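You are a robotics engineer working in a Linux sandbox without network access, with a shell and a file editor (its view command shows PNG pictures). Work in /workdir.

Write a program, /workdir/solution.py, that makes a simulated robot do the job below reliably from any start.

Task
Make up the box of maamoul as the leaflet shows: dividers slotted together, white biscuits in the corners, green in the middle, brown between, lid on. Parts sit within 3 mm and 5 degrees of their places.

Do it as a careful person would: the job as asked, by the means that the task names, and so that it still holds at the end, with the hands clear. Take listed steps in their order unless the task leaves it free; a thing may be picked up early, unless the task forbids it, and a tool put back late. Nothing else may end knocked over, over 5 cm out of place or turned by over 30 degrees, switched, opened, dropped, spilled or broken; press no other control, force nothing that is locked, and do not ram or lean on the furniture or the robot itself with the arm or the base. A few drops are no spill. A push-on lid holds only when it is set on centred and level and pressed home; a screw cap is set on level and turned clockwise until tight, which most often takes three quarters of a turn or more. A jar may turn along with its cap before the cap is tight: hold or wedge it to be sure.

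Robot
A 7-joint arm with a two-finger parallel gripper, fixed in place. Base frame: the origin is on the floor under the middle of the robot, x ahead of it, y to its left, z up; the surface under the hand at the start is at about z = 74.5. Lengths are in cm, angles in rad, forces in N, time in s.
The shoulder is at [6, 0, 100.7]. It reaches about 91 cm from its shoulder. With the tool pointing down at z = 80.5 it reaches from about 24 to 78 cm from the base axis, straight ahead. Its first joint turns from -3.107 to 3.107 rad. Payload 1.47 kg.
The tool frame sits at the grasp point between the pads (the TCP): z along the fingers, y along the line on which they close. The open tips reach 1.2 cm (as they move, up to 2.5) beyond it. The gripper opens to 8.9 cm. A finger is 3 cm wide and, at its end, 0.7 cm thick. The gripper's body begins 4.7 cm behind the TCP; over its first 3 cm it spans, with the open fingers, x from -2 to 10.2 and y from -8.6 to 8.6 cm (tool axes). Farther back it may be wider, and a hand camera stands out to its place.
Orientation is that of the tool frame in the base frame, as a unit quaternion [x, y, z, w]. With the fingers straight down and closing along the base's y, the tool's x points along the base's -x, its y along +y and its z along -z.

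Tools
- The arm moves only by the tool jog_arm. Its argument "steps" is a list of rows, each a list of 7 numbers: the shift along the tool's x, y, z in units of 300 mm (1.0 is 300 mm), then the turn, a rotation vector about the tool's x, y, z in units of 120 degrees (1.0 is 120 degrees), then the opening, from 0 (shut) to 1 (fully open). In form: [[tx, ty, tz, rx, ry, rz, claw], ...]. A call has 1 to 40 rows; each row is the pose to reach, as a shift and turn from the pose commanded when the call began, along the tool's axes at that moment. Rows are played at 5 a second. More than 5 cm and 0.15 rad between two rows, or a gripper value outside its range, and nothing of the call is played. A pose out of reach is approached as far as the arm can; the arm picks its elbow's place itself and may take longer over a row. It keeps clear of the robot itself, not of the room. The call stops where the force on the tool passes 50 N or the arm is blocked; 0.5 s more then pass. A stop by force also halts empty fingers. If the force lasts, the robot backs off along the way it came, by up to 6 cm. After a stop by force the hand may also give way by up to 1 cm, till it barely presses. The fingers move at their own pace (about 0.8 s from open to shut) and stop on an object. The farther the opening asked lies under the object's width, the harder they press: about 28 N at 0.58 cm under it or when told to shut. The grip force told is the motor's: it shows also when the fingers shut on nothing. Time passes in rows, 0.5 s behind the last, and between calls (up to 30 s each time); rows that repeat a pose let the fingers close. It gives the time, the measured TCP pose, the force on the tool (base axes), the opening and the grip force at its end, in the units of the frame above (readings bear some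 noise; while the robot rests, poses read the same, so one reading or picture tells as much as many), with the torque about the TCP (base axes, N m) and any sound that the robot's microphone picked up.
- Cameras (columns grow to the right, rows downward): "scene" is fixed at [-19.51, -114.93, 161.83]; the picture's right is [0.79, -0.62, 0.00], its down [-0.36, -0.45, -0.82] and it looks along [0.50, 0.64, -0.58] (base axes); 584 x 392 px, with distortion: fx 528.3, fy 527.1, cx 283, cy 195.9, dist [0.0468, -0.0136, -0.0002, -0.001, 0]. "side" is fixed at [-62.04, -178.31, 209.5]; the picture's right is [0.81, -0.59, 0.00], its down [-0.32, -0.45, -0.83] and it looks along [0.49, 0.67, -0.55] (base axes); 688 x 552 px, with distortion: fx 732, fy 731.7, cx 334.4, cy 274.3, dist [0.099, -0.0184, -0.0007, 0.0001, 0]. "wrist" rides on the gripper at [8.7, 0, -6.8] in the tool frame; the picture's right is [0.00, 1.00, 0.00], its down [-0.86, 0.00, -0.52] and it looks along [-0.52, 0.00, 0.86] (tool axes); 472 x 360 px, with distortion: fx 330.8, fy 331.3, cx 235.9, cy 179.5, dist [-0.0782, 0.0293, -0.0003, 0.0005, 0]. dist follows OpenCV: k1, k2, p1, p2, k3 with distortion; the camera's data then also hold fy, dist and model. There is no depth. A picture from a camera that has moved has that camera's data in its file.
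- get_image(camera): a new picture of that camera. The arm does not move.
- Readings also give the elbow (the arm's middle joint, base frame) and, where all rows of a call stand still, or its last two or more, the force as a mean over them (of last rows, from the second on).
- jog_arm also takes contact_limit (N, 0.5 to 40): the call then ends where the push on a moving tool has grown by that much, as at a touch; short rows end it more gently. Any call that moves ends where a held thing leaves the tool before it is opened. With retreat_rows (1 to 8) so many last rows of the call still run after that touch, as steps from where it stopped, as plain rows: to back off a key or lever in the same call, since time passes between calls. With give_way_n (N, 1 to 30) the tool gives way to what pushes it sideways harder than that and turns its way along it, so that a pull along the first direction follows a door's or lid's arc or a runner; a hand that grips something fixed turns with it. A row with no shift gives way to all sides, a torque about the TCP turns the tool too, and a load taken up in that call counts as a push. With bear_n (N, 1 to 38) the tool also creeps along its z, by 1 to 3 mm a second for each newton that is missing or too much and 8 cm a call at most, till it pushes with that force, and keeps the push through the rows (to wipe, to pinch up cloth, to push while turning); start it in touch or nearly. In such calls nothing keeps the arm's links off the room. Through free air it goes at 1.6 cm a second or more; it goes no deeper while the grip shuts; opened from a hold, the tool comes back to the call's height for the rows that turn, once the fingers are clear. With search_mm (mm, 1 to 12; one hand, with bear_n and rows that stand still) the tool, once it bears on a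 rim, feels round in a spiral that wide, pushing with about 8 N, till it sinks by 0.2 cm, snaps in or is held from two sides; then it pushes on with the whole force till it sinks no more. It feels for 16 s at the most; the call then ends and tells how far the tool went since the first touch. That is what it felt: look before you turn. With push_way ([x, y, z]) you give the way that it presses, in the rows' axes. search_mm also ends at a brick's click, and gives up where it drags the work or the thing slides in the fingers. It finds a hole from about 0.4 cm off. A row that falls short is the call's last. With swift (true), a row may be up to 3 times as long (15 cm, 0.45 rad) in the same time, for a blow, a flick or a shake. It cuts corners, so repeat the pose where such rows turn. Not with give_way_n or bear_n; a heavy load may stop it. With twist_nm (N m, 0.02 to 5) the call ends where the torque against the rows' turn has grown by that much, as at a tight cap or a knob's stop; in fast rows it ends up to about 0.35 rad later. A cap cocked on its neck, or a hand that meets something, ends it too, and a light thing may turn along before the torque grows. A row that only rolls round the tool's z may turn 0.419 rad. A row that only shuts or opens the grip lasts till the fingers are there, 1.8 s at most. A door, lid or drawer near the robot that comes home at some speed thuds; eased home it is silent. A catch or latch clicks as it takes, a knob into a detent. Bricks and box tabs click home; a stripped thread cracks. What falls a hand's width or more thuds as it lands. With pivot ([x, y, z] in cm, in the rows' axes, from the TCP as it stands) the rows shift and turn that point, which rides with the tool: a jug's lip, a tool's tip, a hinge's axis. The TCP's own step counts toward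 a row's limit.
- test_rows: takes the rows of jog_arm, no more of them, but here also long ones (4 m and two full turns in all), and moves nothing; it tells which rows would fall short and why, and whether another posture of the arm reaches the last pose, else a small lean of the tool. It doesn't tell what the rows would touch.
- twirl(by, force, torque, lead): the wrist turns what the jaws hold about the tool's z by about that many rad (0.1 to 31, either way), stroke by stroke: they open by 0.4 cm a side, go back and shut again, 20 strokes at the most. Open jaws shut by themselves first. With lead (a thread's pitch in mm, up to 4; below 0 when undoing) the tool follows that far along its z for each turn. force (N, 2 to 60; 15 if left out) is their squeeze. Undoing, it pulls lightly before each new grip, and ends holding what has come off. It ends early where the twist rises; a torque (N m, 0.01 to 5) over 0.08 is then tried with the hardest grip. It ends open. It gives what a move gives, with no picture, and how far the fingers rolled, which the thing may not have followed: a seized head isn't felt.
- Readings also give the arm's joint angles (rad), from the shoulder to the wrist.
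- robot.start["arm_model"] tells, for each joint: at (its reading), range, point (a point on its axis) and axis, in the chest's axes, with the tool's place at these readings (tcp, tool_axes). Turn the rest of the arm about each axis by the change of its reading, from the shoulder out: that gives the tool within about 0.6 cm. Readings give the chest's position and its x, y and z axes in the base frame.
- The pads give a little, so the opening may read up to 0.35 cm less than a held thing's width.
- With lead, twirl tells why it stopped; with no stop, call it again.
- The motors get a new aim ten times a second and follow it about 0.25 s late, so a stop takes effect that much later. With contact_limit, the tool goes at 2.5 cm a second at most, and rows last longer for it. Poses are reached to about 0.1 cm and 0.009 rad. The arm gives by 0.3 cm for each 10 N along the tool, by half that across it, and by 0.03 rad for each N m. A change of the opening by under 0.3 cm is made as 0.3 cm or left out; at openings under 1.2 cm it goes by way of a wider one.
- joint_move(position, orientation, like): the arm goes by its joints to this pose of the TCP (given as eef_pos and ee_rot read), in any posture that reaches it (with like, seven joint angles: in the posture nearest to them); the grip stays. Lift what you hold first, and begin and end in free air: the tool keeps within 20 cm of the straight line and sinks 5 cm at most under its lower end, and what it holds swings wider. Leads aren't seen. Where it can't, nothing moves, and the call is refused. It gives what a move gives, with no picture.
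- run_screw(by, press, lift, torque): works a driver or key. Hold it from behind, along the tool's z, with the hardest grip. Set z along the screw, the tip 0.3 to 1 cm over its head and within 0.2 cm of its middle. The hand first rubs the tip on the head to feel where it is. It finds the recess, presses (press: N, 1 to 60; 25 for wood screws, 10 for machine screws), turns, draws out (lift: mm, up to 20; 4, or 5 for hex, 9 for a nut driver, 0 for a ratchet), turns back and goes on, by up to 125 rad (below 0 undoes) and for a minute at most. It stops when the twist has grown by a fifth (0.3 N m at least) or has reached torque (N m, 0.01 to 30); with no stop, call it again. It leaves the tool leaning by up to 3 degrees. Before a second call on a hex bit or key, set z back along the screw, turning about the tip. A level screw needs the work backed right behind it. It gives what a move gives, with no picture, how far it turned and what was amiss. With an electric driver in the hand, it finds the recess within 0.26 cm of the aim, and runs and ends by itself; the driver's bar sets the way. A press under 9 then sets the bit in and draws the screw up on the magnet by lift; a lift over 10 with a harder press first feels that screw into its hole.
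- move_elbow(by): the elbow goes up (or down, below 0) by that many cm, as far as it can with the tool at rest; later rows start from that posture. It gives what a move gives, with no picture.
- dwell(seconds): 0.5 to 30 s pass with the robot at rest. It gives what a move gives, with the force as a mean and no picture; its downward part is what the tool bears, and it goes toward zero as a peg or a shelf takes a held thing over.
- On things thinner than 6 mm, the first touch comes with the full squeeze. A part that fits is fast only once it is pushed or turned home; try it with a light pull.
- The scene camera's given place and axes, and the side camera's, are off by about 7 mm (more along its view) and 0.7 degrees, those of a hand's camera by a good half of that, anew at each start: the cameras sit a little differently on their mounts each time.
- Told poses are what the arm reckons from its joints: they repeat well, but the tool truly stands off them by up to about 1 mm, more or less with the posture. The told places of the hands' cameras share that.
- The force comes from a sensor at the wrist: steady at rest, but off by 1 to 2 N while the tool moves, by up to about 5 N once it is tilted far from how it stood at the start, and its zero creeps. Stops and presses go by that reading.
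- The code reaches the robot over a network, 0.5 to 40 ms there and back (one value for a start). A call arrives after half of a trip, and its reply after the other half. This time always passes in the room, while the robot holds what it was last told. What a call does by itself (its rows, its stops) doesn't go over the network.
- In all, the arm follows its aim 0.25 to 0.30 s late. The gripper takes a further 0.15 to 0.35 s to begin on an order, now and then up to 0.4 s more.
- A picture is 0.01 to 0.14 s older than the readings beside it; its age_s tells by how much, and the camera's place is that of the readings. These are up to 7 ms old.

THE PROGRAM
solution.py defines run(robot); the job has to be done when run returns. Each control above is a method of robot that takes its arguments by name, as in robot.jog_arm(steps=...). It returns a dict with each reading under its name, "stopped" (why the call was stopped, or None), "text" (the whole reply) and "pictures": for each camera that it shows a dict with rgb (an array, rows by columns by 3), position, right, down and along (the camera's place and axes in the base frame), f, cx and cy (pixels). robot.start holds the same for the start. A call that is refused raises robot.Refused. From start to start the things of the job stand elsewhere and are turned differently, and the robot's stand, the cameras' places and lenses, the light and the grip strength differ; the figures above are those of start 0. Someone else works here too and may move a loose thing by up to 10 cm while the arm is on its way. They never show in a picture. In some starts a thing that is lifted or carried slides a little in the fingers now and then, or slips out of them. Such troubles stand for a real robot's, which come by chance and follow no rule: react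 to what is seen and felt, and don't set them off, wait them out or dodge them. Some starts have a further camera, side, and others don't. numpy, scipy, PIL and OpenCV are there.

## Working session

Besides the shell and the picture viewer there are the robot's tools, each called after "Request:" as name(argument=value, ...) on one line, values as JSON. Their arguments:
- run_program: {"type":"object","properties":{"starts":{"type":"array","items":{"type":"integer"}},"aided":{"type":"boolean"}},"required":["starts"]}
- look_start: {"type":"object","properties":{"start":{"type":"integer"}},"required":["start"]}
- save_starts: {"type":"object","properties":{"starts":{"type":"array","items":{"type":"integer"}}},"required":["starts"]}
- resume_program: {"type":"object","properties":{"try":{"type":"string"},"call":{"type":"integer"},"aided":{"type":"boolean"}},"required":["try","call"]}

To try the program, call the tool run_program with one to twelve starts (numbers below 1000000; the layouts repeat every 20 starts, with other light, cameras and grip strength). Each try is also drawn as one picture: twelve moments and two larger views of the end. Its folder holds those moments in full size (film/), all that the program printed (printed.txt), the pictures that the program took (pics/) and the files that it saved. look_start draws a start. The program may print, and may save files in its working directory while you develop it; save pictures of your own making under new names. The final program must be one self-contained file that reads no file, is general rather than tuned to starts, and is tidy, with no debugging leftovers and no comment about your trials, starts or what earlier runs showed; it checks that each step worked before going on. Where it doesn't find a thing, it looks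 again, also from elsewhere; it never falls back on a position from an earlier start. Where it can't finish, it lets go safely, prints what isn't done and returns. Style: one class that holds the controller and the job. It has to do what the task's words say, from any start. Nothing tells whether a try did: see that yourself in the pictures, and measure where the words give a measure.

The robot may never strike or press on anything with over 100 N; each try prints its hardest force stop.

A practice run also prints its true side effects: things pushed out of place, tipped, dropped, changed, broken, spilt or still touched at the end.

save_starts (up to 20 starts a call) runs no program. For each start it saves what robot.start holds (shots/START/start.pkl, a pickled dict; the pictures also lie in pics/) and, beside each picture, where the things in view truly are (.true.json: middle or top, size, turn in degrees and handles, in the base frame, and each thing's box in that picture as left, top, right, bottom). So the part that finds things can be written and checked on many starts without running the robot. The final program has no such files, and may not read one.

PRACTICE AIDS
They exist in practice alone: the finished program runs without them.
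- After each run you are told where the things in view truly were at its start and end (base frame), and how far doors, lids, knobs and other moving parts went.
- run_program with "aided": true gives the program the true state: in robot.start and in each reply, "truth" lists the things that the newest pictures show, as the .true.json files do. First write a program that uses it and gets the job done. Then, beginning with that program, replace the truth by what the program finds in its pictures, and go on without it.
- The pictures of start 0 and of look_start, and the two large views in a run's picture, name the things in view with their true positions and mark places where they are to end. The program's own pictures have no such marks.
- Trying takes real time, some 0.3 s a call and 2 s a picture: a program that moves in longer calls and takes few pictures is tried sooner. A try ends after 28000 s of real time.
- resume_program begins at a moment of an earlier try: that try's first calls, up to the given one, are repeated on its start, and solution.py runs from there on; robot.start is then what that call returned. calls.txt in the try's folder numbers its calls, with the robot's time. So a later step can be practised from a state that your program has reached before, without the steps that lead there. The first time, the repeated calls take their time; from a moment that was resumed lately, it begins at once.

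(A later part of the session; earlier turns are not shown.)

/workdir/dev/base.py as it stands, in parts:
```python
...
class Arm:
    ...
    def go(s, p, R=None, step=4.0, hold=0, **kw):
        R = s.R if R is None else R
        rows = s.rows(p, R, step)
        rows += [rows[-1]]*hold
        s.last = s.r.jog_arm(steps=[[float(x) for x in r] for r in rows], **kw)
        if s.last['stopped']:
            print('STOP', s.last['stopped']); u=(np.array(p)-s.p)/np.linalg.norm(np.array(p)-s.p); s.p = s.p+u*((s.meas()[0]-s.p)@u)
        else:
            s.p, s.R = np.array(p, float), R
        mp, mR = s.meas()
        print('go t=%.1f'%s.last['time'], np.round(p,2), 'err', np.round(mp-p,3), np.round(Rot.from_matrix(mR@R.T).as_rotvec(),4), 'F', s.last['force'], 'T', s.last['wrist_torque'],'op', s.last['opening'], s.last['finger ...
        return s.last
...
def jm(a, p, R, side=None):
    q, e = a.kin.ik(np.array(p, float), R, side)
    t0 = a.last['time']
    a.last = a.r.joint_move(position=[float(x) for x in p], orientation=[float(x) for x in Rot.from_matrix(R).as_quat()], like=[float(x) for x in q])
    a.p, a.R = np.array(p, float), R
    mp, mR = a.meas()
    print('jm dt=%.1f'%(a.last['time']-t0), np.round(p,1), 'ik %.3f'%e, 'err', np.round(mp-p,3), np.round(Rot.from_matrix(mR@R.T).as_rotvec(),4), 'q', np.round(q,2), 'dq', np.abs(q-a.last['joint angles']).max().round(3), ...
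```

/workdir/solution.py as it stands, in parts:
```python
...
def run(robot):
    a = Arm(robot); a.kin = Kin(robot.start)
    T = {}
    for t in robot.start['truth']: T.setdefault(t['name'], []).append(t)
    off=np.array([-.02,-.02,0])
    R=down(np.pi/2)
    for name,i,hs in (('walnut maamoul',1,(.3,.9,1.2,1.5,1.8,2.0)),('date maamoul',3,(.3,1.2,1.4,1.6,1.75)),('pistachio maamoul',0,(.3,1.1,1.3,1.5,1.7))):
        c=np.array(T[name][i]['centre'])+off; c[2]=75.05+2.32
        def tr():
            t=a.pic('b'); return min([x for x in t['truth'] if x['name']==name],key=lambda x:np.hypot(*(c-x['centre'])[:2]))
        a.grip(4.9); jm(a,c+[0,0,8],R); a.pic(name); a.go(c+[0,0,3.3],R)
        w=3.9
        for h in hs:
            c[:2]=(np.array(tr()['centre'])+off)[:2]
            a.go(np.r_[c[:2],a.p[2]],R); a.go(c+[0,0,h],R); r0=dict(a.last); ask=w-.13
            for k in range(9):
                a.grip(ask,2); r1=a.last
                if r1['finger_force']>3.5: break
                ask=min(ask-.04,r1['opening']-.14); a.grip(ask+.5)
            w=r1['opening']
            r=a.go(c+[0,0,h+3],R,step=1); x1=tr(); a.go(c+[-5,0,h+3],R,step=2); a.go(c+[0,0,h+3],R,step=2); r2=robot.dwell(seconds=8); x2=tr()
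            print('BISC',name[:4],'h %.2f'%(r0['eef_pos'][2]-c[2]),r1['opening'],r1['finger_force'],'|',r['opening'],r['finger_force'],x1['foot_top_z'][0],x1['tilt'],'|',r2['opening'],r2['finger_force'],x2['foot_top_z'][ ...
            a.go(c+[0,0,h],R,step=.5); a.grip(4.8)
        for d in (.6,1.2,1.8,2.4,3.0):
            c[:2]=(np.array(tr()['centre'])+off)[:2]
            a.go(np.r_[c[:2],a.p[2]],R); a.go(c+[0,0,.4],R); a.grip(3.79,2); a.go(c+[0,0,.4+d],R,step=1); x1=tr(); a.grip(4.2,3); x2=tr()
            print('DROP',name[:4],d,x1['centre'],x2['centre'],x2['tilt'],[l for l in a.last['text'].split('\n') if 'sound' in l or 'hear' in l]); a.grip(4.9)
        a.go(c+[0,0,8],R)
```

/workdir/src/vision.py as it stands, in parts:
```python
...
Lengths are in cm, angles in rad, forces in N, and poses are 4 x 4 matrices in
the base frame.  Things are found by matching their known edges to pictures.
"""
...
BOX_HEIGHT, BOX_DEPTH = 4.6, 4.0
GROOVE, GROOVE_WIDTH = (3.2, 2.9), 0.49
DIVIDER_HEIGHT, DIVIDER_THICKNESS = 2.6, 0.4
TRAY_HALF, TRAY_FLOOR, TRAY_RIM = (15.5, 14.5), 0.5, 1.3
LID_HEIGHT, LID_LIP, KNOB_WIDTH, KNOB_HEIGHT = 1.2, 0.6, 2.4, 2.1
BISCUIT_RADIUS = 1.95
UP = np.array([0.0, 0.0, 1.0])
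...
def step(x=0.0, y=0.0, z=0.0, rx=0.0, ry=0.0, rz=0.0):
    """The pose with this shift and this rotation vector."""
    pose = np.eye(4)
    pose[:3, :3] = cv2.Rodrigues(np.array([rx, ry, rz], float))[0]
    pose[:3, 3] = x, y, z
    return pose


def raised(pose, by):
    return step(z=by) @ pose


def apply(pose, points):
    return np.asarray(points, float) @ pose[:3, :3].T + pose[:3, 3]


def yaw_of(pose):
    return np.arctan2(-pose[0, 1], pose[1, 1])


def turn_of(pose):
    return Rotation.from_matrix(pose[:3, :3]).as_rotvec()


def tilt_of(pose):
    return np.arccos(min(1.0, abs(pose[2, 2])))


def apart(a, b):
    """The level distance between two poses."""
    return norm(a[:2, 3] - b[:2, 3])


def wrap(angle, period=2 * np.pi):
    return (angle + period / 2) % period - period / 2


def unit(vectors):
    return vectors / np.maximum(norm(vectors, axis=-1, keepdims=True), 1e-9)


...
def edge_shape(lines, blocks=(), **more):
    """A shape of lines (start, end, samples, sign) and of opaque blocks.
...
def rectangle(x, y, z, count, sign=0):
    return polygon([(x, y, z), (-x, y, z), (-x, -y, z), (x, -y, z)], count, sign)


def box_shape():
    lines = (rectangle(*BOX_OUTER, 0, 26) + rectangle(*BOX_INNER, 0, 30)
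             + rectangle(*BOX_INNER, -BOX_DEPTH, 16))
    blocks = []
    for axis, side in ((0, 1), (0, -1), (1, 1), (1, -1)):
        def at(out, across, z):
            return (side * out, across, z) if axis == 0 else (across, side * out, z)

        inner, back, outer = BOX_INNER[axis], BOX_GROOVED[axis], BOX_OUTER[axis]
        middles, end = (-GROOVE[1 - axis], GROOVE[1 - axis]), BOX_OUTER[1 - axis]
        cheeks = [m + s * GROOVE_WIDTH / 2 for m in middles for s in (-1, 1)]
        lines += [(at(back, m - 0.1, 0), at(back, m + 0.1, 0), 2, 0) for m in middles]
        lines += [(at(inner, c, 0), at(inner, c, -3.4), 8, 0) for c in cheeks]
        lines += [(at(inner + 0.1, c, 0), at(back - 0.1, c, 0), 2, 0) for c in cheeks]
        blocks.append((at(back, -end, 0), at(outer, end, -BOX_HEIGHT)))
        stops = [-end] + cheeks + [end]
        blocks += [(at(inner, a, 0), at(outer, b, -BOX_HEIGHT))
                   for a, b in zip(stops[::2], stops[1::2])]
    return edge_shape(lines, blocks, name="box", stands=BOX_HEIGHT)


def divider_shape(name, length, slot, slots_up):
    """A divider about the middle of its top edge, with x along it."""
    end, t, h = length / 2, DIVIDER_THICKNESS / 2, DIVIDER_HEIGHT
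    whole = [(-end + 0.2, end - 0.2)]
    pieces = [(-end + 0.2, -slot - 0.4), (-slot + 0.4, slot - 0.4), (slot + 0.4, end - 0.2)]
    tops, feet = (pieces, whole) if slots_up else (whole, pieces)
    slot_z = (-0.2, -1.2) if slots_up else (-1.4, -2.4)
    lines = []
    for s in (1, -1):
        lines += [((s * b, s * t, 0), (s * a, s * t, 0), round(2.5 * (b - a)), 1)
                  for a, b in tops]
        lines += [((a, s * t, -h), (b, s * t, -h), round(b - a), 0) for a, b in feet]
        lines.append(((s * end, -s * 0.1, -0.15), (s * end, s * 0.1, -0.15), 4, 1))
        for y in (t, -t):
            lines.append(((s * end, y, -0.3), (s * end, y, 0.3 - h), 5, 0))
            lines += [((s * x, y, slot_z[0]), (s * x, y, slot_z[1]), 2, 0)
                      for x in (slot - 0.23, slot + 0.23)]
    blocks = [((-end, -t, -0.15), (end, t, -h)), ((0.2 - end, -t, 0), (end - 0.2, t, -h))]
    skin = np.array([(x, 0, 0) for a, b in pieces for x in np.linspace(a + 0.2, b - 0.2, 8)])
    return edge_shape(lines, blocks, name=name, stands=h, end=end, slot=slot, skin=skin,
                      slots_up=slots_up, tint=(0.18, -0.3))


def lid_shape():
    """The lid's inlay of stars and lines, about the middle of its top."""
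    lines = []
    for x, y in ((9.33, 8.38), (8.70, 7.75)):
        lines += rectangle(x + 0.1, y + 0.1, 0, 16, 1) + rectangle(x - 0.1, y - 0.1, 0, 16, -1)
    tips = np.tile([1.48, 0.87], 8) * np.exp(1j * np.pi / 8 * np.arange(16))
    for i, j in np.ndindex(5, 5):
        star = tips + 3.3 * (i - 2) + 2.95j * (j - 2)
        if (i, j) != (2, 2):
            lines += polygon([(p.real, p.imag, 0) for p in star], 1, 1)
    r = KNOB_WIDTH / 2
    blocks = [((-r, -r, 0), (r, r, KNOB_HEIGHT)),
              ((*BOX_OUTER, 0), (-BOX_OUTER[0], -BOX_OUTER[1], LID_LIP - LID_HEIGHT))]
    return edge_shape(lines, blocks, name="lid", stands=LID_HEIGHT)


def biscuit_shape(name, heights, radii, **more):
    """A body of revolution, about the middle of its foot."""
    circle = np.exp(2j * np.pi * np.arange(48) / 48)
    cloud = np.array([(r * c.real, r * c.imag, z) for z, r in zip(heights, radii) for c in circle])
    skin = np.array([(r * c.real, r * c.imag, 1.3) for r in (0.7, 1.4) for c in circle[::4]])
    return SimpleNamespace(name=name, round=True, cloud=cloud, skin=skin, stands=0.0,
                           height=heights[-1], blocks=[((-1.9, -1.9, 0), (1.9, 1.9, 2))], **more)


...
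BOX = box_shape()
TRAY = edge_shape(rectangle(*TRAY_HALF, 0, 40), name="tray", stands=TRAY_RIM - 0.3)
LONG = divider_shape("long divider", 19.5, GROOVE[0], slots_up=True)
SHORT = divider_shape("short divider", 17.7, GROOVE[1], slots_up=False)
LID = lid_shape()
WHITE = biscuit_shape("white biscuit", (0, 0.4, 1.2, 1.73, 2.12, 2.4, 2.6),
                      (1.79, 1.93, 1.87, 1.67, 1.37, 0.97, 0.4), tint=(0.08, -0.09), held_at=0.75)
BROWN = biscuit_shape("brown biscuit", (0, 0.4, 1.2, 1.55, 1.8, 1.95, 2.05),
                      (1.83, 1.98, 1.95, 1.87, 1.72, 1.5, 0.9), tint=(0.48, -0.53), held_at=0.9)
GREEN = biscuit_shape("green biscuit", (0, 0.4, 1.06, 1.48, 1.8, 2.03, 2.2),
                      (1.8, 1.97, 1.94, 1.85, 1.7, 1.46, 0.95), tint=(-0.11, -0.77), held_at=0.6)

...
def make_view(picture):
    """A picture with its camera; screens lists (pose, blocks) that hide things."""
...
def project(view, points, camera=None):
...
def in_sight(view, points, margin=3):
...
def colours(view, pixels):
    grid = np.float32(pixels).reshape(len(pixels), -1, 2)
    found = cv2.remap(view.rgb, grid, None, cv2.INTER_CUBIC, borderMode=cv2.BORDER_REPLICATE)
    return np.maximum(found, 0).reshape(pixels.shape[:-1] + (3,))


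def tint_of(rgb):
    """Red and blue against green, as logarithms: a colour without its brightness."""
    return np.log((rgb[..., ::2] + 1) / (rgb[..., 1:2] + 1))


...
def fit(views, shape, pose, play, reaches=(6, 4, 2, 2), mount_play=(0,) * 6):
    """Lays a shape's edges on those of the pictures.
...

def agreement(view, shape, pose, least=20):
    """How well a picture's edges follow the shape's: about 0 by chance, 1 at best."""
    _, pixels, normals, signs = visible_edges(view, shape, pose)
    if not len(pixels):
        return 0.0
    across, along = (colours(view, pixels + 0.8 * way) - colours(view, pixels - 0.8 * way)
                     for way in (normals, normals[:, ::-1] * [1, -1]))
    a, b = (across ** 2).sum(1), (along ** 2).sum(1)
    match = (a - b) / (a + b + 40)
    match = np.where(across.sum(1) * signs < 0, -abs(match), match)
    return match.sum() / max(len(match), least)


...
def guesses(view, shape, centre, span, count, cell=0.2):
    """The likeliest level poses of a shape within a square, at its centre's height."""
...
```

```bash
cd /workdir && python3 - <<'E'
s=open('src/vision.py').read()
s=s.replace('TRAY = edge_shape(rectangle(*TRAY_HALF, 0, 40), name="tray", stands=TRAY_RIM - 0.3)\n','')
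s=s.replace('TRAY_HALF, TRAY_FLOOR, TRAY_RIM = (15.5, 14.5), 0.5, 1.3','TABLE_HEIGHT, TRAY_FLOOR = 74.5, 0.5')
s=s.replace('tint=(0.08, -0.09)','tint=(0.04, -0.09)').replace('tint=(0.48, -0.53)','tint=(0.44, -0.54)').replace('tint=(-0.11, -0.77)','tint=(-0.14, -0.77)').replace('tint=(0.18, -0.3)','tint=(0.14, -0.3)')
s=s.replace('def agreement(view, shape, pose, least=20):','def agreement(view, shape, pose):')
s=s.replace('''    return match.sum() / max(len(match), least)
''','''    return match.sum() / max(len(match), shape.least)


def skin_match(view, shape, pose):
    """The share of the shape's surface in sight that has the shape's colour."""
    points = apply(pose, shape.skin)
    seen = in_sight(view, points)
    alike = norm(tint_of(colours(view, project(view, points))) - shape.tint, axis=1) < 0.22
    return (alike & seen).sum() / max(seen.sum(), 6)


def shows(view, shape, pose):
    """Whether the picture bears out that the shape has this pose."""
    return (agreement(view, shape, pose) > shape.enough
            and (not hasattr(shape, "skin") or skin_match(view, shape, pose) > 0.75))
''')
s=s.replace('name="box", stands=BOX_HEIGHT)','name="box", stands=BOX_HEIGHT, least=110, enough=0.6)')
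s=s.replace('slots_up=slots_up, tint=(0.14, -0.3))','tint=(0.14, -0.3), least=40, enough=0.72)')
s=s.replace('name="lid", stands=LID_HEIGHT)','name="lid", stands=LID_HEIGHT, least=120, enough=0.68)')
s=s.replace('''                           height=heights[-1], blocks=[((-1.9, -1.9, 0), (1.9, 1.9, 2))], **more)''','''                           height=heights[-1], blocks=[((-1.9, -1.9, 0), (1.9, 1.9, 2))],
                           least=30, enough=0.36, **more)''')
s+='''

def sightings(view, shape, centre, span, count):
    """The poses, best first, at which the picture shows such things standing level."""
    play = (1, 1, 0.2, 0, 0, 0 if shape.round else 0.1)
    poses = [fit([view], shape, guess, play)[0] for guess in guesses(view, shape, centre, span, count)]
    found = []
    for pose in sorted(poses, key=lambda p: -agreement(view, shape, p)):
        if shows(view, shape, pose) and all(apart(pose, other) > 3 for other in found):
            found.append(pose)
    return found
'''
open('src/vision.py','w').write(s)
E
cat > src/job.py <<'E'


# ---------------------------------------------------------------- the hand
# The hand's frame is the tool's turned over: x toward the camera, z up the fingers.

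OVER = np.diag([1.0, -1.0, -1.0, 1.0])
EYE = np.array([[0, -0.8559, -0.5171, 8.655], [-1, 0, 0, 0], [0, 0.5171, -0.8559, 6.85], [0, 0, 0, 1]])
SHOULDER = np.array([6.0, 0.0, 100.7])
FULL_OPENING = 8.9
RIB_START = 0.75  # A finger is twice as thick from this far above its tip.
MOST_STRETCH, MOST_TWIST = 63.8, 2.55
ATTEMPTS = 6


def tip_reach(opening):
    return np.interp(opening, [2, 3.9, 4.5, 6, FULL_OPENING], [2.42, 2.32, 2.24, 2.0, 1.2])


def finger_blocks(opening):
    inner, tip = opening / 2, tip_reach(opening) + 0.2
    return [block for s in (1, -1) for block in (
        ((-1.75, s * (inner - 0.15), -tip), (1.75, s * (inner + 0.95), 6)),
        ((-1.75, s * inner, 2 - tip), (1.75, s * (inner + 2.2), 6)))]


def bearing(pose):
    return np.arctan2(pose[1, 3], pose[0, 3] - SHOULDER[0])


def twist(hand):
    """How far the wrist is turned from having the camera away from the robot."""
    return wrap(yaw_of(hand) - bearing(hand))


def stretch(hand):
    """The distance from the shoulder to the wrist that this pose takes."""
    flange = apply(hand, 24.7 * UP) - SHOULDER
    return norm(flange - 7.6 * unit(np.cross(np.cross(UP, flange), hand[:3, 2])))


def facing(place, turn=0.0):
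    """The level pose at this place whose x points away from the robot, plus a turn."""
    return step(*place[:3, 3], rz=bearing(place) + turn)


def least_twisted(pose, hand_on_thing=np.eye(4)):
    """A thing's pose or its half turn, whichever is easier on the wrist that holds it."""
    return min(pose, pose @ step(rz=np.pi), key=lambda p: abs(twist(p @ hand_on_thing)))


def leaned(tips, opening):
    """The hand with its fingertips at a pose, leaning no more than reach demands."""
    for lean in np.arange(0, 0.56, 0.05):
        hand = tips @ step(ry=-lean) @ step(z=tip_reach(opening))
        if stretch(raised(hand, 7)) < MOST_STRETCH:
            return hand
    return None


def viewpoint(place, distance, lean):
    """A hand within reach whose camera, on the place's x side, looks at the place."""
    hand = place @ step(ry=-lean) @ step(*-apply(EYE, distance * UP))
    while stretch(hand) > MOST_STRETCH:
        hand[:3, 3] -= facing(hand)[:3, 0]
    return hand


def path(start, end, stride):
    """Poses on the straight way between two hands, turning the way the wrist can."""
    def parts(hand):
        heading = bearing(hand) + twist(hand)
        return np.r_[hand[:3, 3], heading, turn_of(step(rz=-heading) @ hand)]

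    a, b = parts(start), parts(end)
    count = int(max(norm((b - a)[:3]) / stride, norm((b - a)[3:]) / 0.13)) + 1
    return [step(*p[:3], rz=p[3]) @ step(0, 0, 0, *p[4:]) for p in np.linspace(a, b, count + 1)[1:]]


class MaamoulPacker:
    """The arm's controller and the job."""

    def __init__(self, robot):
        self.robot = robot
        self.state = robot.start
        self.hand = make_view(robot.start["pictures"]["wrist"]).camera @ inv(EYE)
        self.reading_bias = self.hand[:3, 3] - robot.start["eef_pos"]
        self.aim, self.opening = self.hand, FULL_OPENING
        self.mount = np.eye(4)
        self.table = TABLE_HEIGHT
        self.box = None
        self.last_seen = {}
        self.packed = []
        self.held = None

    # ------------------------------------------------------------ moving

    def note(self, reply, aim):
        """Takes in a reply; rows count from the commanded pose, so that is kept track of."""
        self.state = reply
        hand = step(*reply["eef_pos"] + self.reading_bias)
        hand[:3, :3] = Rotation.from_quat(reply["ee_rot"]).as_matrix()
        self.hand = hand @ OVER
        lag = inv(self.hand) @ aim
        self.aim = self.hand @ step(*np.clip(lag[:3, 3], -0.08, 0.08),
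                                    *np.clip(turn_of(lag), -0.007, 0.007))

    def jog(self, poses, openings=None, **options):
        """Plays poses as rows; tells whether they were played to the end."""
        rows = []
        for pose, opening in zip(poses, openings or [self.opening] * len(poses)):
            change = OVER @ inv(self.aim) @ pose @ OVER
            rows.append(np.r_[change[:3, 3] / 30, turn_of(change) / np.radians(120),
                              opening / FULL_OPENING].tolist())
        self.note(self.robot.jog_arm(steps=rows, **options), poses[-1])
        if self.state["stopped"]: trace("stop", self.state["stopped"][:40], brief(self.hand), self.state["force"])  #D
        return not self.state["stopped"]

    def go(self, *hands, stride=3.5):
        """Moves through free air by way of these poses."""
        poses = [pose for a, b in zip((self.aim,) + hands, hands) for pose in path(a, b, stride) + [b]]
        return all(self.jog(poses[i:i + 22]) for i in range(0, len(poses), 22))

    def travel(self, hand, height=11.0):
        """Goes to a pose, crossing no lower than this height over the table."""
        ends = [raised(end, max(0, self.table + height - end[2, 3])) for end in (self.aim, hand)]
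        return self.go(*ends, hand)

    def feel(self, hand, force, stride=0.3):
        """Moves slowly to a pose unless it meets this force; tells whether it got there."""
        poses = path(self.aim, hand, stride)
        return all(self.jog(poses[i:i + 40], contact_limit=force) for i in range(0, len(poses), 40))

    def settle(self, hand):
        """Goes to a pose as exactly as the arm's steps allow."""
        self.go(hand)
        for _ in range(3):
            miss = inv(self.hand) @ hand
            if norm(miss[:2, 3]) + 9 * abs(yaw_of(miss)) < 0.1:
                break
            self.jog([self.aim @ step(*0.6 * miss[:3, 3], *0.6 * turn_of(miss))])

    def grip(self, *openings):
        self.jog([self.aim] * len(openings), openings)
        self.opening = openings[-1]

    def rest(self):
        """Brings the hand up and back, with the elbow upright and the camera outward."""
        heading = bearing(self.hand)
        hand = step(*SHOULDER, rz=heading) @ step(x=36, z=9)
        reply = self.robot.joint_move(
            position=(hand[:3, 3] - self.reading_bias).tolist(),
            orientation=Rotation.from_matrix((hand @ OVER)[:3, :3]).as_quat().tolist(),
            like=[float(heading), -0.4, 0.0, 2.05, 0.0, 1.48, 0.0])
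        self.note(reply, hand)

    # ----------------------------------------------------------- looking

    def look(self):
        view = make_view(self.robot.get_image(camera="wrist")["pictures"]["wrist"])
        self.hand = view.camera @ inv(EYE)
        view.camera = view.camera @ self.mount
        view.screens = [(self.hand, finger_blocks(self.state["opening"]))]
        return view

    def look_from(self, hand):
        if abs(self.state["joint angles"][2]) > 0.6 and not self.held:
            trace("elbow", self.state["joint angles"])  #D
            self.go(raised(self.aim, max(0, self.table + 20 - self.aim[2, 3])))
            self.rest()
        self.travel(hand)
        return self.look()

    def standing(self, view, shape, count=4):
        """The things of this shape that a picture shows standing on the table or a tray."""
        height = self.table + shape.stands + (0 if shape is BOX else TRAY_FLOOR)
        eye, along = view.camera[:3, 3], view.camera[:3, 2]
        distance = (height - eye[2]) / along[2]
        return sightings(view, shape, eye + distance * along, 24 + distance, count)

    def views_for(self, shape):
        """Pictures of where the shape was last seen, then of all round the work."""
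        place = self.last_seen[shape.name]
        yield self.look_from(viewpoint(facing(place), 34, 0.4))
        for place in (place, *(self.last_seen[s.name] for s in (BOX, WHITE, LID))):
            for turn in (0, -1.2, -2.3, 1.2, 2.3):
                trace("searching", shape.name, turn)  #D
                yield self.look_from(viewpoint(facing(place, turn) @ step(x=-7), 36, 0.1))

    def find(self, shape):
        """Looks for things of this shape that are not packed yet; gives them and the picture."""
        for view in self.views_for(shape):
            found = [pose for pose in self.standing(view, shape, 20 if shape.round else 6)
                     if not self.is_packed(shape, pose) and self.is_whole(view, shape, pose)]
            if found:
                self.last_seen[shape.name] = found[0]
                trace("found", shape.name, [(brief(p), round(agreement(view, shape, p), 2)) for p in found])  #D
                return found, view
        raise RuntimeError(f"no {shape.name} is to be seen")

    def is_packed(self, shape, pose):
        return any(other.round == shape.round and apart(self.box @ seat, pose) < 1.5
                   for other, seat in self.packed)

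    @staticmethod
    def is_whole(view, shape, pose):
        """Whether a divider ends where it should, which tells long from short."""
        if not hasattr(shape, "end"):
            return True
        points = apply(pose, [(s * (shape.end + d), 0, -0.05) for d in (-0.5, 0.5) for s in (1, -1)])
        light = colours(view, project(view, points))[:, 0]
        return in_sight(view, points).all() and (light[:2] > 1.12 * light[2:]).all()

    def see_box(self, view):
        """Follows the box in a picture; tells whether it shows."""
        view = SimpleNamespace(**vars(view))
        view.screens = view.screens + [(self.box @ seat, shape.blocks) for shape, seat in self.packed]
        if self.held:
            view.screens.append((self.hand @ self.held.pose, self.held.shape.blocks))
        level = step(*self.box[:2, 3], self.table + BOX_HEIGHT, rz=yaw_of(self.box))
        pose, _ = fit([view], BOX, level, (0.5, 0.5, 0.03, 0, 0, 0.05))
        trace("box", brief(pose), round(agreement(view, BOX, pose), 2))  #D
        if not shows(view, BOX, pose):
            view.screens = view.screens[:1]
            found = self.standing(view, BOX)
            if not found:
                return False
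            pose = min(found[0], found[0] @ step(rz=np.pi), key=lambda p: abs(yaw_of(inv(level) @ p)))
            trace("BOX MOVED", brief(pose))  #D
        self.box = self.last_seen[BOX.name] = pose
        return True

    def look_at_box(self):
        for view in self.views_for(BOX):
            if self.see_box(view):
                return view
        raise RuntimeError("the box is not to be seen")

    def survey(self):
        """Finds the box and the lid roughly; then the box exactly, and how the camera sits."""
        self.rest()
        scene = make_view(self.robot.get_image(camera="scene")["pictures"]["scene"])

        def likeliest(shape):
            return guesses(scene, shape, np.array([50, 0, self.table + shape.stands]), 170, 12, 0.4)

        lid = likeliest(LID)[0]
        box = next((p for p in likeliest(BOX) if 18 < apart(p, lid) < 60), lid)
        lid, box = step(*lid[:2, 3], self.table), step(*box[:2, 3], self.table)
        row = unit(box[:3, 3] - lid[:3, 3])
        self.last_seen = {shape.name: step(*offset * row) @ place for shape, place, offset in (
            (LID, lid, 0), (SHORT, lid, 14), (BOX, box, 0), (LONG, box, 20),
            (WHITE, box, 31), (BROWN, box, 31), (GREEN, box, 31))}
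        box = self.find(BOX)[0][0]
        back = least_twisted(box @ step(rz=np.pi / 2))
        views = [self.look_from(viewpoint(back @ step(rz=turn) @ step(x=-1), distance, lean))
                 for turn, distance, lean in ((-1.6, 22, 0), (-1.6, 30, 0.5), (0, 22, 0.5), (0, 28, 0),
                                              (1.6, 22, 0), (1.6, 30, 0.5))]
        self.box, self.mount = fit(views, BOX, back @ step(rz=-np.pi / 2), (2, 2, 2, 0, 0, 0.1),
                                   (14, 10, 7, 5, 3, 2, 2), (1, 1, 1, 0.02, 0.02, 0.02))
        self.table = self.box[2, 3] - BOX_HEIGHT
        for view in views:
            view.camera = view.camera @ self.mount
        trace("calibrated", brief(self.box), self.mount[:3, 3], np.degrees(turn_of(self.mount)), [round(agreement(v, BOX, self.box), 2) for v in views])  #D

    # ----------------------------------------------------------- holding

    def take_hold(self, shape, pose):
        self.held = SimpleNamespace(shape=shape, pose=inv(self.hand) @ pose, source=pose)

    def see_held(self, view, play):
        """Follows the held thing in a picture; tells whether it is still in the hand."""
        shape = self.held.shape
        pose, _ = fit([view], shape, self.hand @ self.held.pose, play, (12, 8, 5, 3, 2))
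        trace("held", shape.name, full(inv(self.hand) @ pose), round(agreement(view, shape, pose), 2), self.state["opening"], self.state["finger_force"])  #D
        if self.state["finger_force"] < 0.5 or not shows(view, shape, pose):
            return False
        self.held.pose = inv(self.hand) @ pose
        return True

    def holding_at(self, pose):
        """The hand that brings the held thing to a pose."""
        return pose @ inv(self.held.pose)

    def let_go(self, opening):
        self.grip(opening)
        self.held = None
        self.go(raised(self.aim, 6), stride=2)

    # ---------------------------------------------------------- dividers

    def take_divider(self, shape):
        found, _ = self.find(shape)
        pose = least_twisted(min(found, key=lambda p: apart(p, self.box)))
        tips = step(x=2.2 if shape is LONG else 0.6, z=-1.85)
        self.opening = 1.8
        view = self.look_from(viewpoint(pose @ step(x=0.5), 21, 0.2))
        pose, _ = fit([view], shape, pose, (0.5, 0.5, 0.1, 0, 0, 0.05))
        trace("near", brief(pose), round(agreement(view, shape, pose), 2))  #D
        hand = leaned(pose @ tips, 0)
        if hand is None or not shows(view, shape, pose):
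            return False
        self.go(raised(hand, 2.8))
        view = self.look()
        pose, _ = fit([view], shape, pose, (0.03, 0.3, 0.03, 0, 0, 0.02))
        trace("above", brief(pose), round(agreement(view, shape, pose), 2))  #D
        if not (shows(view, shape, pose) and self.feel(leaned(pose @ tips, 0), 4)):
            return False
        self.grip(0.0)
        self.take_hold(shape, pose)
        self.held.pose[1, 3] = 0
        self.go(raised(self.aim, 1.2), stride=0.6)
        return True

    def slot_in(self, shape, seat):
        """Brings the held divider over its grooves and pushes it home."""
        play = (0.5, 0.1, 0.1, 0, 0.1, 0.01)
        seat = inv(self.box) @ least_twisted(self.box @ seat)
        self.go(raised(self.aim, 4.5))
        self.travel(self.holding_at(raised(self.box @ seat, BOX_DEPTH + 1.2)), 8)
        for across, turn in ((0, 0), (0, 0), (0.1, 0), (-0.1, 0), (0, 0.01), (0, -0.01)):
            view = self.look()
            if not self.see_held(view, play) or not self.see_box(view):
                return False
            home = self.holding_at(self.box @ seat @ step(y=across, rz=turn))
            self.settle(raised(home, BOX_DEPTH + 0.4))
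            trace("miss", full(inv(home) @ self.hand))  #D
            self.feel(raised(self.aim, -BOX_DEPTH - 0.8), 5, stride=0.25)
            trace("short by", full(inv(home) @ self.hand), self.state["force"], self.state["wrist_torque"])  #D
            if self.hand[2, 3] < home[2, 3] + 0.35:
                self.let_go(1.4)
                return True
            self.go(raised(self.aim, home[2, 3] + BOX_DEPTH + 0.8 - self.aim[2, 3]), stride=0.6)
        return False

    def pack_divider(self, shape, seat):
        for _ in range(ATTEMPTS):
            if self.take_divider(shape):
                if not self.slot_in(shape, seat):
                    break
                view = self.look_at_box()
                view.screens.append((self.box, BOX.blocks))
                pose, _ = fit([view], shape, self.box @ seat, (0.2, 0.2, 0.5, 0, 0.05, 0.02))
                trace("SEATED", full(inv(self.box @ seat) @ pose), round(agreement(view, shape, pose), 2))  #D
                return
        raise RuntimeError(f"a {shape.name} does not go into its grooves")

    # ---------------------------------------------------------- biscuits

    def biscuit_grasp(self, shape, pose, others):
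        """The best hand for a biscuit, by the room for the fingers, and its merit."""
        best, merit = None, -np.inf
        neighbours = np.array([p[:3, 3] for p in others if apart(p, pose) > 2] + [SHOULDER])
        for turn in np.arange(-2.2, 2.21, 0.1):
            tips = raised(facing(pose, turn), shape.held_at)
            hand = leaned(tips, 2 * BISCUIT_RADIUS)
            if hand is None:
                continue
            near = abs(apply(inv(tips), neighbours)[:, :2])
            room = min(norm(np.maximum(abs(near - middle) - half, 0), axis=1).min()
                       for middle, half in (((0, 2.75), (1.5, 0.35)), ((0, 3.2), (0.4, 0.4))))
            overhang = max(0, apply(inv(self.box), apply(hand, (10, 0, 6)))[1] - 12)
            value = min(room - BISCUIT_RADIUS, 0.6) - 0.1 * abs(turn) - tilt_of(hand) - 0.03 * overhang
            if value > merit:
                best, merit = hand, value
        return best, merit

    def squeeze_gently(self):
        """Closes on a biscuit a hair's breadth at a time until it is just held."""
        width = 2 * BISCUIT_RADIUS - 0.02
        for _ in range(9):
            self.grip(width + 0.45, width)
            force = self.state["finger_force"]
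            trace("squeeze", round(width, 2), self.state["opening"], force)  #D
            if force > 2.2:
                return True
            width -= 0.07 if force < 0.8 else 0.04
        return False

    def take_biscuit(self, shape):
        found, view = self.find(shape)
        others = [p for kind in (WHITE, BROWN, GREEN) for p in self.standing(view, kind, 20)]
        pose = max(found, key=lambda p: self.biscuit_grasp(shape, p, others)[1])
        pose, _ = fit([view], shape, step(*pose[:2, 3], self.table + TRAY_FLOOR), (1, 1, 0, 0, 0, 0))
        hand, merit = self.biscuit_grasp(shape, pose, others)
        if hand is None:
            return False
        trace("grasp", brief(pose), brief(hand), round(merit, 2), round(twist(hand), 2))  #D
        self.opening = 4.8
        view = self.look_from(raised(hand, 3.0))
        seen, _ = fit([view], shape, pose, (1, 1, 0.03, 0, 0, 0), (9, 6, 4, 3))
        trace("above", brief(seen), round(agreement(view, shape, seen), 2))  #D
        if not shows(view, shape, seen):
            return False
        hand = seen @ inv(pose) @ hand
        if not self.feel(hand, 3) and self.hand[2, 3] > hand[2, 3] + 0.4:
            return False
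        view = self.look()
        seen, _ = fit([view], shape, seen, (1, 1, 0.03, 0, 0, 0), (9, 6, 4, 3))
        trace("between", brief(seen), round(agreement(view, shape, seen), 2))  #D
        if not (shows(view, shape, seen) and self.squeeze_gently()):
            self.grip(4.8)
            return False
        self.take_hold(shape, step(*seen[:3, 3], rz=yaw_of(self.hand)))
        self.held.pose[1, 3] = 0
        return True

    def set_in(self, shape, seat):
        """Lowers the held biscuit into its cell as far as the fingers fit, and lets go."""
        seat = seat @ step(rz=np.pi / 2)
        if not self.travel(self.holding_at(raised(self.box @ seat, BOX_DEPTH + 1.5)), 9.5):
            return False
        view = self.look()
        if not self.see_held(view, (0.5, 0.1, 0.03, 0, 0, 0)) or not self.see_box(view):
            return False
        hand = self.holding_at(self.box @ seat)
        rib = apply(hand, (-0.5, 0, RIB_START - tip_reach(2 * BISCUIT_RADIUS)))[2]
        ledge = self.box[2, 3] - (0 if seat[0, 3] else BOX_DEPTH - DIVIDER_HEIGHT)
        hand = raised(hand, ledge + 0.2 - rib)
        self.feel(hand, 3)
        trace("release", full(inv(hand) @ self.hand))  #D
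        self.let_go(self.opening + 0.45)
        return True

    def pack_biscuit(self, shape, seat):
        for _ in range(ATTEMPTS):
            if self.take_biscuit(shape):
                if not self.set_in(shape, seat):
                    trace("LOST")  #D
                    self.held = None
                    continue
                view = self.look_at_box()
                view.screens += [(self.box, BOX.blocks)] + [(self.box @ s, o.blocks) for o, s in self.packed]
                pose, _ = fit([view], shape, self.box @ seat, (1, 1, 0, 0, 0, 0))
                trace("SEATED", full(inv(self.box @ seat) @ pose), round(agreement(view, shape, pose), 2))  #D
                return
        raise RuntimeError(f"a {shape.name} could not be set into its cell")

    # --------------------------------------------------------------- lid

    def take_lid(self):
        pose = self.find(LID)[0][0]
        hand = leaned(raised(facing(pose), 0.6), KNOB_WIDTH)
        self.opening = 4.5
        view = self.look_from(raised(hand, 3))
        seen, _ = fit([view], LID, pose, (0.5, 0.5, 0.3, 0, 0, 0.05))
        trace("above", brief(seen), round(agreement(view, LID, seen), 2))  #D
        if not (shows(view, LID, seen) and self.feel(seen @ inv(pose) @ hand, 4)):
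            return False
        self.grip(0.0)
        self.take_hold(LID, seen)
        return True

    def pack_lid(self, shape, seat):
        for _ in range(ATTEMPTS):
            if self.take_lid():
                seat = least_twisted(self.box @ seat, inv(self.held.pose))
                self.travel(self.holding_at(raised(seat, 2)), 10.5)
                self.see_held(self.look(), (0.5, 0.5, 0.5, 0.1, 0.1, 0.1))
                home = self.holding_at(seat)
                self.settle(raised(home, 1.1))
                self.feel(raised(self.aim, -1.7), 10, stride=0.15)
                trace("short by", full(inv(home) @ self.hand), self.state["force"], self.state["wrist_torque"])  #D
                self.let_go(4.5)
                view = self.look_from(viewpoint(facing(seat), 30, 0.3))
                pose, _ = fit([view], LID, seat, (0.5, 0.5, 0.5, 0.1, 0.1, 0.1))
                trace("SEATED", full(inv(seat) @ pose), round(agreement(view, shape, pose), 2))  #D
                return
        raise RuntimeError("the lid does not go on")

    # --------------------------------------------------------------- job

    def run(self):
        top, pitch = DIVIDER_HEIGHT - BOX_DEPTH, 2 * np.array(GROOVE)
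        steps = [(self.pack_divider, LONG, step(y=s * GROOVE[1], z=top)) for s in (1, -1)]
        steps += [(self.pack_divider, SHORT, step(x=s * GROOVE[0], z=top, rz=np.pi / 2)) for s in (1, -1)]
        for shape, cells in ((WHITE, [(1, 1), (1, -1), (-1, 1), (-1, -1)]),
                             (BROWN, [(1, 0), (0, 1), (0, -1), (-1, 0)]), (GREEN, [(0, 0)])):
            steps += [(self.pack_biscuit, shape, step(*pitch * cell, -BOX_DEPTH)) for cell in cells]
        steps.append((self.pack_lid, LID, step(z=LID_HEIGHT - LID_LIP)))
        try:
            self.survey()
            for pack, shape, seat in steps:
                pack(shape, seat)
                self.packed.append((shape, seat))
            print("The box is made up.")
        except (RuntimeError, self.robot.Refused) as trouble:
            left = [shape.name for _, shape, _ in steps[len(self.packed):]]
            print(f"Stopped: {trouble}. Not in place: {', '.join(left)}.")


def run(robot):
    MaamoulPacker(robot).run()
E
cat > dev/tail.py <<'E'


import pickle, time, traceback
np.set_printoptions(suppress=True, linewidth=220, precision=3, legacy="1.25")
LOG, TRACE = [], []
def brief(p): return '(%.2f %.2f %.2f y%.1f t%.1f)' % (*p[:3, 3], np.degrees(yaw_of(p)), np.degrees(tilt_of(p)))
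def full(p): return '(%.2f %.2f %.2f | %.2f %.2f %.2f)' % (*p[:3, 3], *np.degrees(turn_of(p)))
def trace(*a): TRACE.append('%d ' % len(LOG) + ' '.join(str(x) for x in a))
class Recorder:
    def __init__(s, robot): s.r = robot; s.start = robot.start; s.Refused = robot.Refused
    def __getattr__(s, name):
        def call(**kw):
            out = getattr(s.r, name)(**kw); LOG.append((name, kw, out)); return out
        return call
def run(robot):
    try: MaamoulPacker(Recorder(robot)).run()
    except Exception: print(traceback.format_exc()[-900:]); TRACE.append(traceback.format_exc())
    open('trace.txt', 'w').write('\n'.join(TRACE) + '\n')
    slim = lambda o: {**o, 'pictures': {c: {k: v for k, v in p.items() if k != 'rgb'} for c, p in (o.get('pictures') or {}).items()}}
    pickle.dump((slim(robot.start), [(n, k, slim(o)) for n, k, o in LOG]), open('log.pkl', 'wb'))
E
cat > build.sh <<'E'
#!/bin/bash
# build.sh [final]
cd /workdir
if [ "$1" = final ]; then cat src/vision.py src/job.py | grep -v '#D$' > solution.py
else cat src/vision.py src/job.py dev/tail.py $1 > solution.py; fi
python3 -c "import solution" && wc -l solution.py; rm -rf __pycache__
E
chmod +x build.sh && ./build.sh && python3 -c "import numpy; print(numpy.__version__)"
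```

```text
902 solution.py
2.3.5
```

Request:
run_program(starts=[0], aided=true)

```text
start 0: the program ran to its end; ended at 79 s after 51 calls; force stops 0; side effects: sweets long1 is still touched; picture: runs/008_start0/film.png
truly, at the start (base frame, cm): inlaid box middle [47.3, -21.8, 76.8], turned -90.0 degrees; long divider middle [48.4, 0.3, 76.3], turned 1.0 degrees; short divider middle [47.1, -41.5, 76.3], turned -8.0 degrees; long divider middle [48.5, -4.5, 76.3], turned 1.0 degrees; short divider middle [46.5, -46.0, 76.3], turned -8.0 degrees; walnut maamoul middle [40.6, 18.4, 76.3], turned -89.0 degrees; walnut maamoul middle [40.7, 12.4, 76.3], turned -52.0 degrees; walnut maamoul middle [48.1, 18.5, 76.3], turned -15.0 degrees; walnut maamoul middle [55.6, 18.6, 76.3], turned 22.0 degrees; date maamoul middle [40.8, 6.4, 76.0], turned -89.0 degrees; date maamoul middle [48.2, 12.5, 76.0], turned -52.0 degrees; date maamoul middle [47.0, 5.3, 76.0], turned -123.0 degrees; date maamoul middle [55.7, 12.6, 76.0], turned 22.0 degrees; pistachio maamoul middle [56.7, 4.8, 76.1], turned -99.0 degrees; inlaid box lid middle [44.8, -58.5, 76.6], turned -8.0 degrees; maamoul tray middle [48.3, 7.3, 75.1], turned -89.0 degrees
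truly, at the end (base frame, cm): inlaid box middle [47.3, -21.8, 80.7], turned -90.0 degrees; long divider middle [48.4, 0.3, 76.3], turned 1.0 degrees; short divider middle [47.1, -41.5, 76.3], turned -8.0 degrees; long divider middle [50.1, -21.8, 81.9], turned -90.0 degrees; short divider middle [46.5, -46.0, 76.3], turned -8.0 degrees; walnut maamoul middle [40.6, 18.4, 76.3], turned -89.0 degrees; walnut maamoul middle [40.7, 12.4, 76.3], turned -52.0 degrees; walnut maamoul middle [48.1, 18.5, 76.3], turned -15.0 degrees; walnut maamoul middle [55.6, 18.6, 76.3], turned 22.0 degrees; date maamoul middle [40.8, 6.4, 76.0], turned -89.0 degrees; date maamoul middle [48.2, 12.5, 76.0], turned -52.0 degrees; date maamoul middle [47.0, 5.3, 76.0], turned -123.0 degrees; date maamoul middle [55.7, 12.6, 76.0], turned 22.0 degrees; pistachio maamoul middle [56.7, 4.8, 76.1], turned -99.0 degrees; inlaid box lid middle [44.8, -58.5, 76.6], turned -8.0 degrees; maamoul box leaflet middle [76.2, -16.6, 87.8], turned -94.0 degrees
Stopped: a long divider does not go into its grooves. Not in place: long divider, long divider, short divider, short divider, white biscuit, white biscuit, white biscuit, white biscuit, brown biscuit, brown biscuit, brown biscuit, brown biscuit, green biscuit, lid.
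```

```bash
cd /workdir && cat runs/008_start0/trace.txt; ls runs/008_start0/pics | grep png | tr '\n' ' '
```

```text
4 found box [('(47.51 -21.94 79.38 y90.0 t0.0)', 0.77)]
10 elbow [0.26, -0.41, -0.906, 2.66, -0.061, 0.339, -0.611]
18 calibrated (47.17 -21.85 79.09 y-90.3 t0.0) [0.175 0.162 0.335] [-0.209 -0.206  0.297] [0.8, 0.71, 0.77, 0.81, 0.82, 0.69]
20 found long divider [('(48.35 0.23 77.56 y1.0 t0.0)', 0.97), ('(48.47 -4.57 77.59 y1.0 t0.0)', 0.93)]
20 elbow [-0.611, -0.538, 0.62, 2.538, 0.503, 0.698, -0.37]
24 near (48.43 -4.58 77.59 y1.0 t0.0) 0.97
26 above (48.43 -4.58 77.60 y0.9 t0.0) 0.91
32 held long divider (-1.99 -0.03 -0.56 | -0.23 -1.82 -0.08) 1.0 0.41 26.5
32 box (47.12 -21.84 79.11 y-90.4 t0.0) 0.75
33 miss (-0.15 -0.04 4.36 | 0.17 0.04 -0.20)
34 stop stopped in row 15: the force on the tool (50.09 -23.88 79.66 y-90.3 t2.2) [0.1, 0.1, 1.2]
34 short by (-0.03 0.07 1.45 | 0.01 0.36 -0.04) [0.1, 0.1, 1.2] [0.09, 0.04, 0.01]
36 held long divider (-2.03 -0.03 -0.56 | -0.23 2.57 -0.06) 1.0 0.41 26.3
36 box (47.14 -21.87 79.11 y-90.3 t0.0) 0.79
38 miss (0.16 0.02 4.45 | -0.06 -0.18 -0.13)
39 stop stopped in row 13: the force on the tool (50.05 -23.95 80.36 y-90.3 t2.4) [0.5, 0.3, -0.2]
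39 short by (0.15 -0.00 2.00 | -0.06 0.14 -0.05) [0.5, 0.3, -0.2] [-0.06, 0.09, -0.01]
41 held long divider (-2.02 -0.03 -0.55 | -0.23 3.40 -0.06) 1.0 0.41 26.1
41 box (47.13 -21.86 79.10 y-90.4 t0.0) 0.76
42 miss (0.25 0.06 4.51 | 0.11 -0.00 -0.07)
43 stop stopped in row 3: the force on the tool  (50.15 -23.85 82.78 y-90.6 t3.9) [0.5, -0.2, 0.0]
43 short by (0.25 0.03 4.40 | 0.10 -0.49 -0.23) [0.5, -0.2, 0.0] [0.02, 0.07, -0.01]
45 held long divider (-2.05 -0.03 -0.54 | -0.23 1.99 -0.12) 1.0 0.41 25.9
45 box (47.15 -21.95 79.10 y-90.4 t0.0) 0.74
48 miss (0.13 -0.01 4.41 | -0.06 0.21 0.13)
49 stop stopped in row 17: the force on the tool (49.93 -24.01 79.19 y-90.2 t1.8) [0.5, 0.6, 0.6]
49 short by (0.04 -0.03 0.88 | -0.22 0.21 0.13) [0.5, 0.6, 0.6] [-0.13, 0.08, -0.03]
51 held long divider (-2.17 -0.03 -0.53 | -0.23 3.12 -0.07) 0.85 0.41 26.2
51 box (47.03 -22.03 79.09 y-90.1 t0.0) 0.14
000_scene.png 000_side.png 000_wrist.png 002_scene.png 004_wrist.png 007_wrist.png 009_wrist.png 012_wrist.png 017_wrist.png 019_wrist.png 022_wrist.png 024_wrist.png 029_wrist.png 032_wrist.png 040_wrist.png 045_wrist.png 051_wrist.png 055_wrist.png 063_wrist.png 
```

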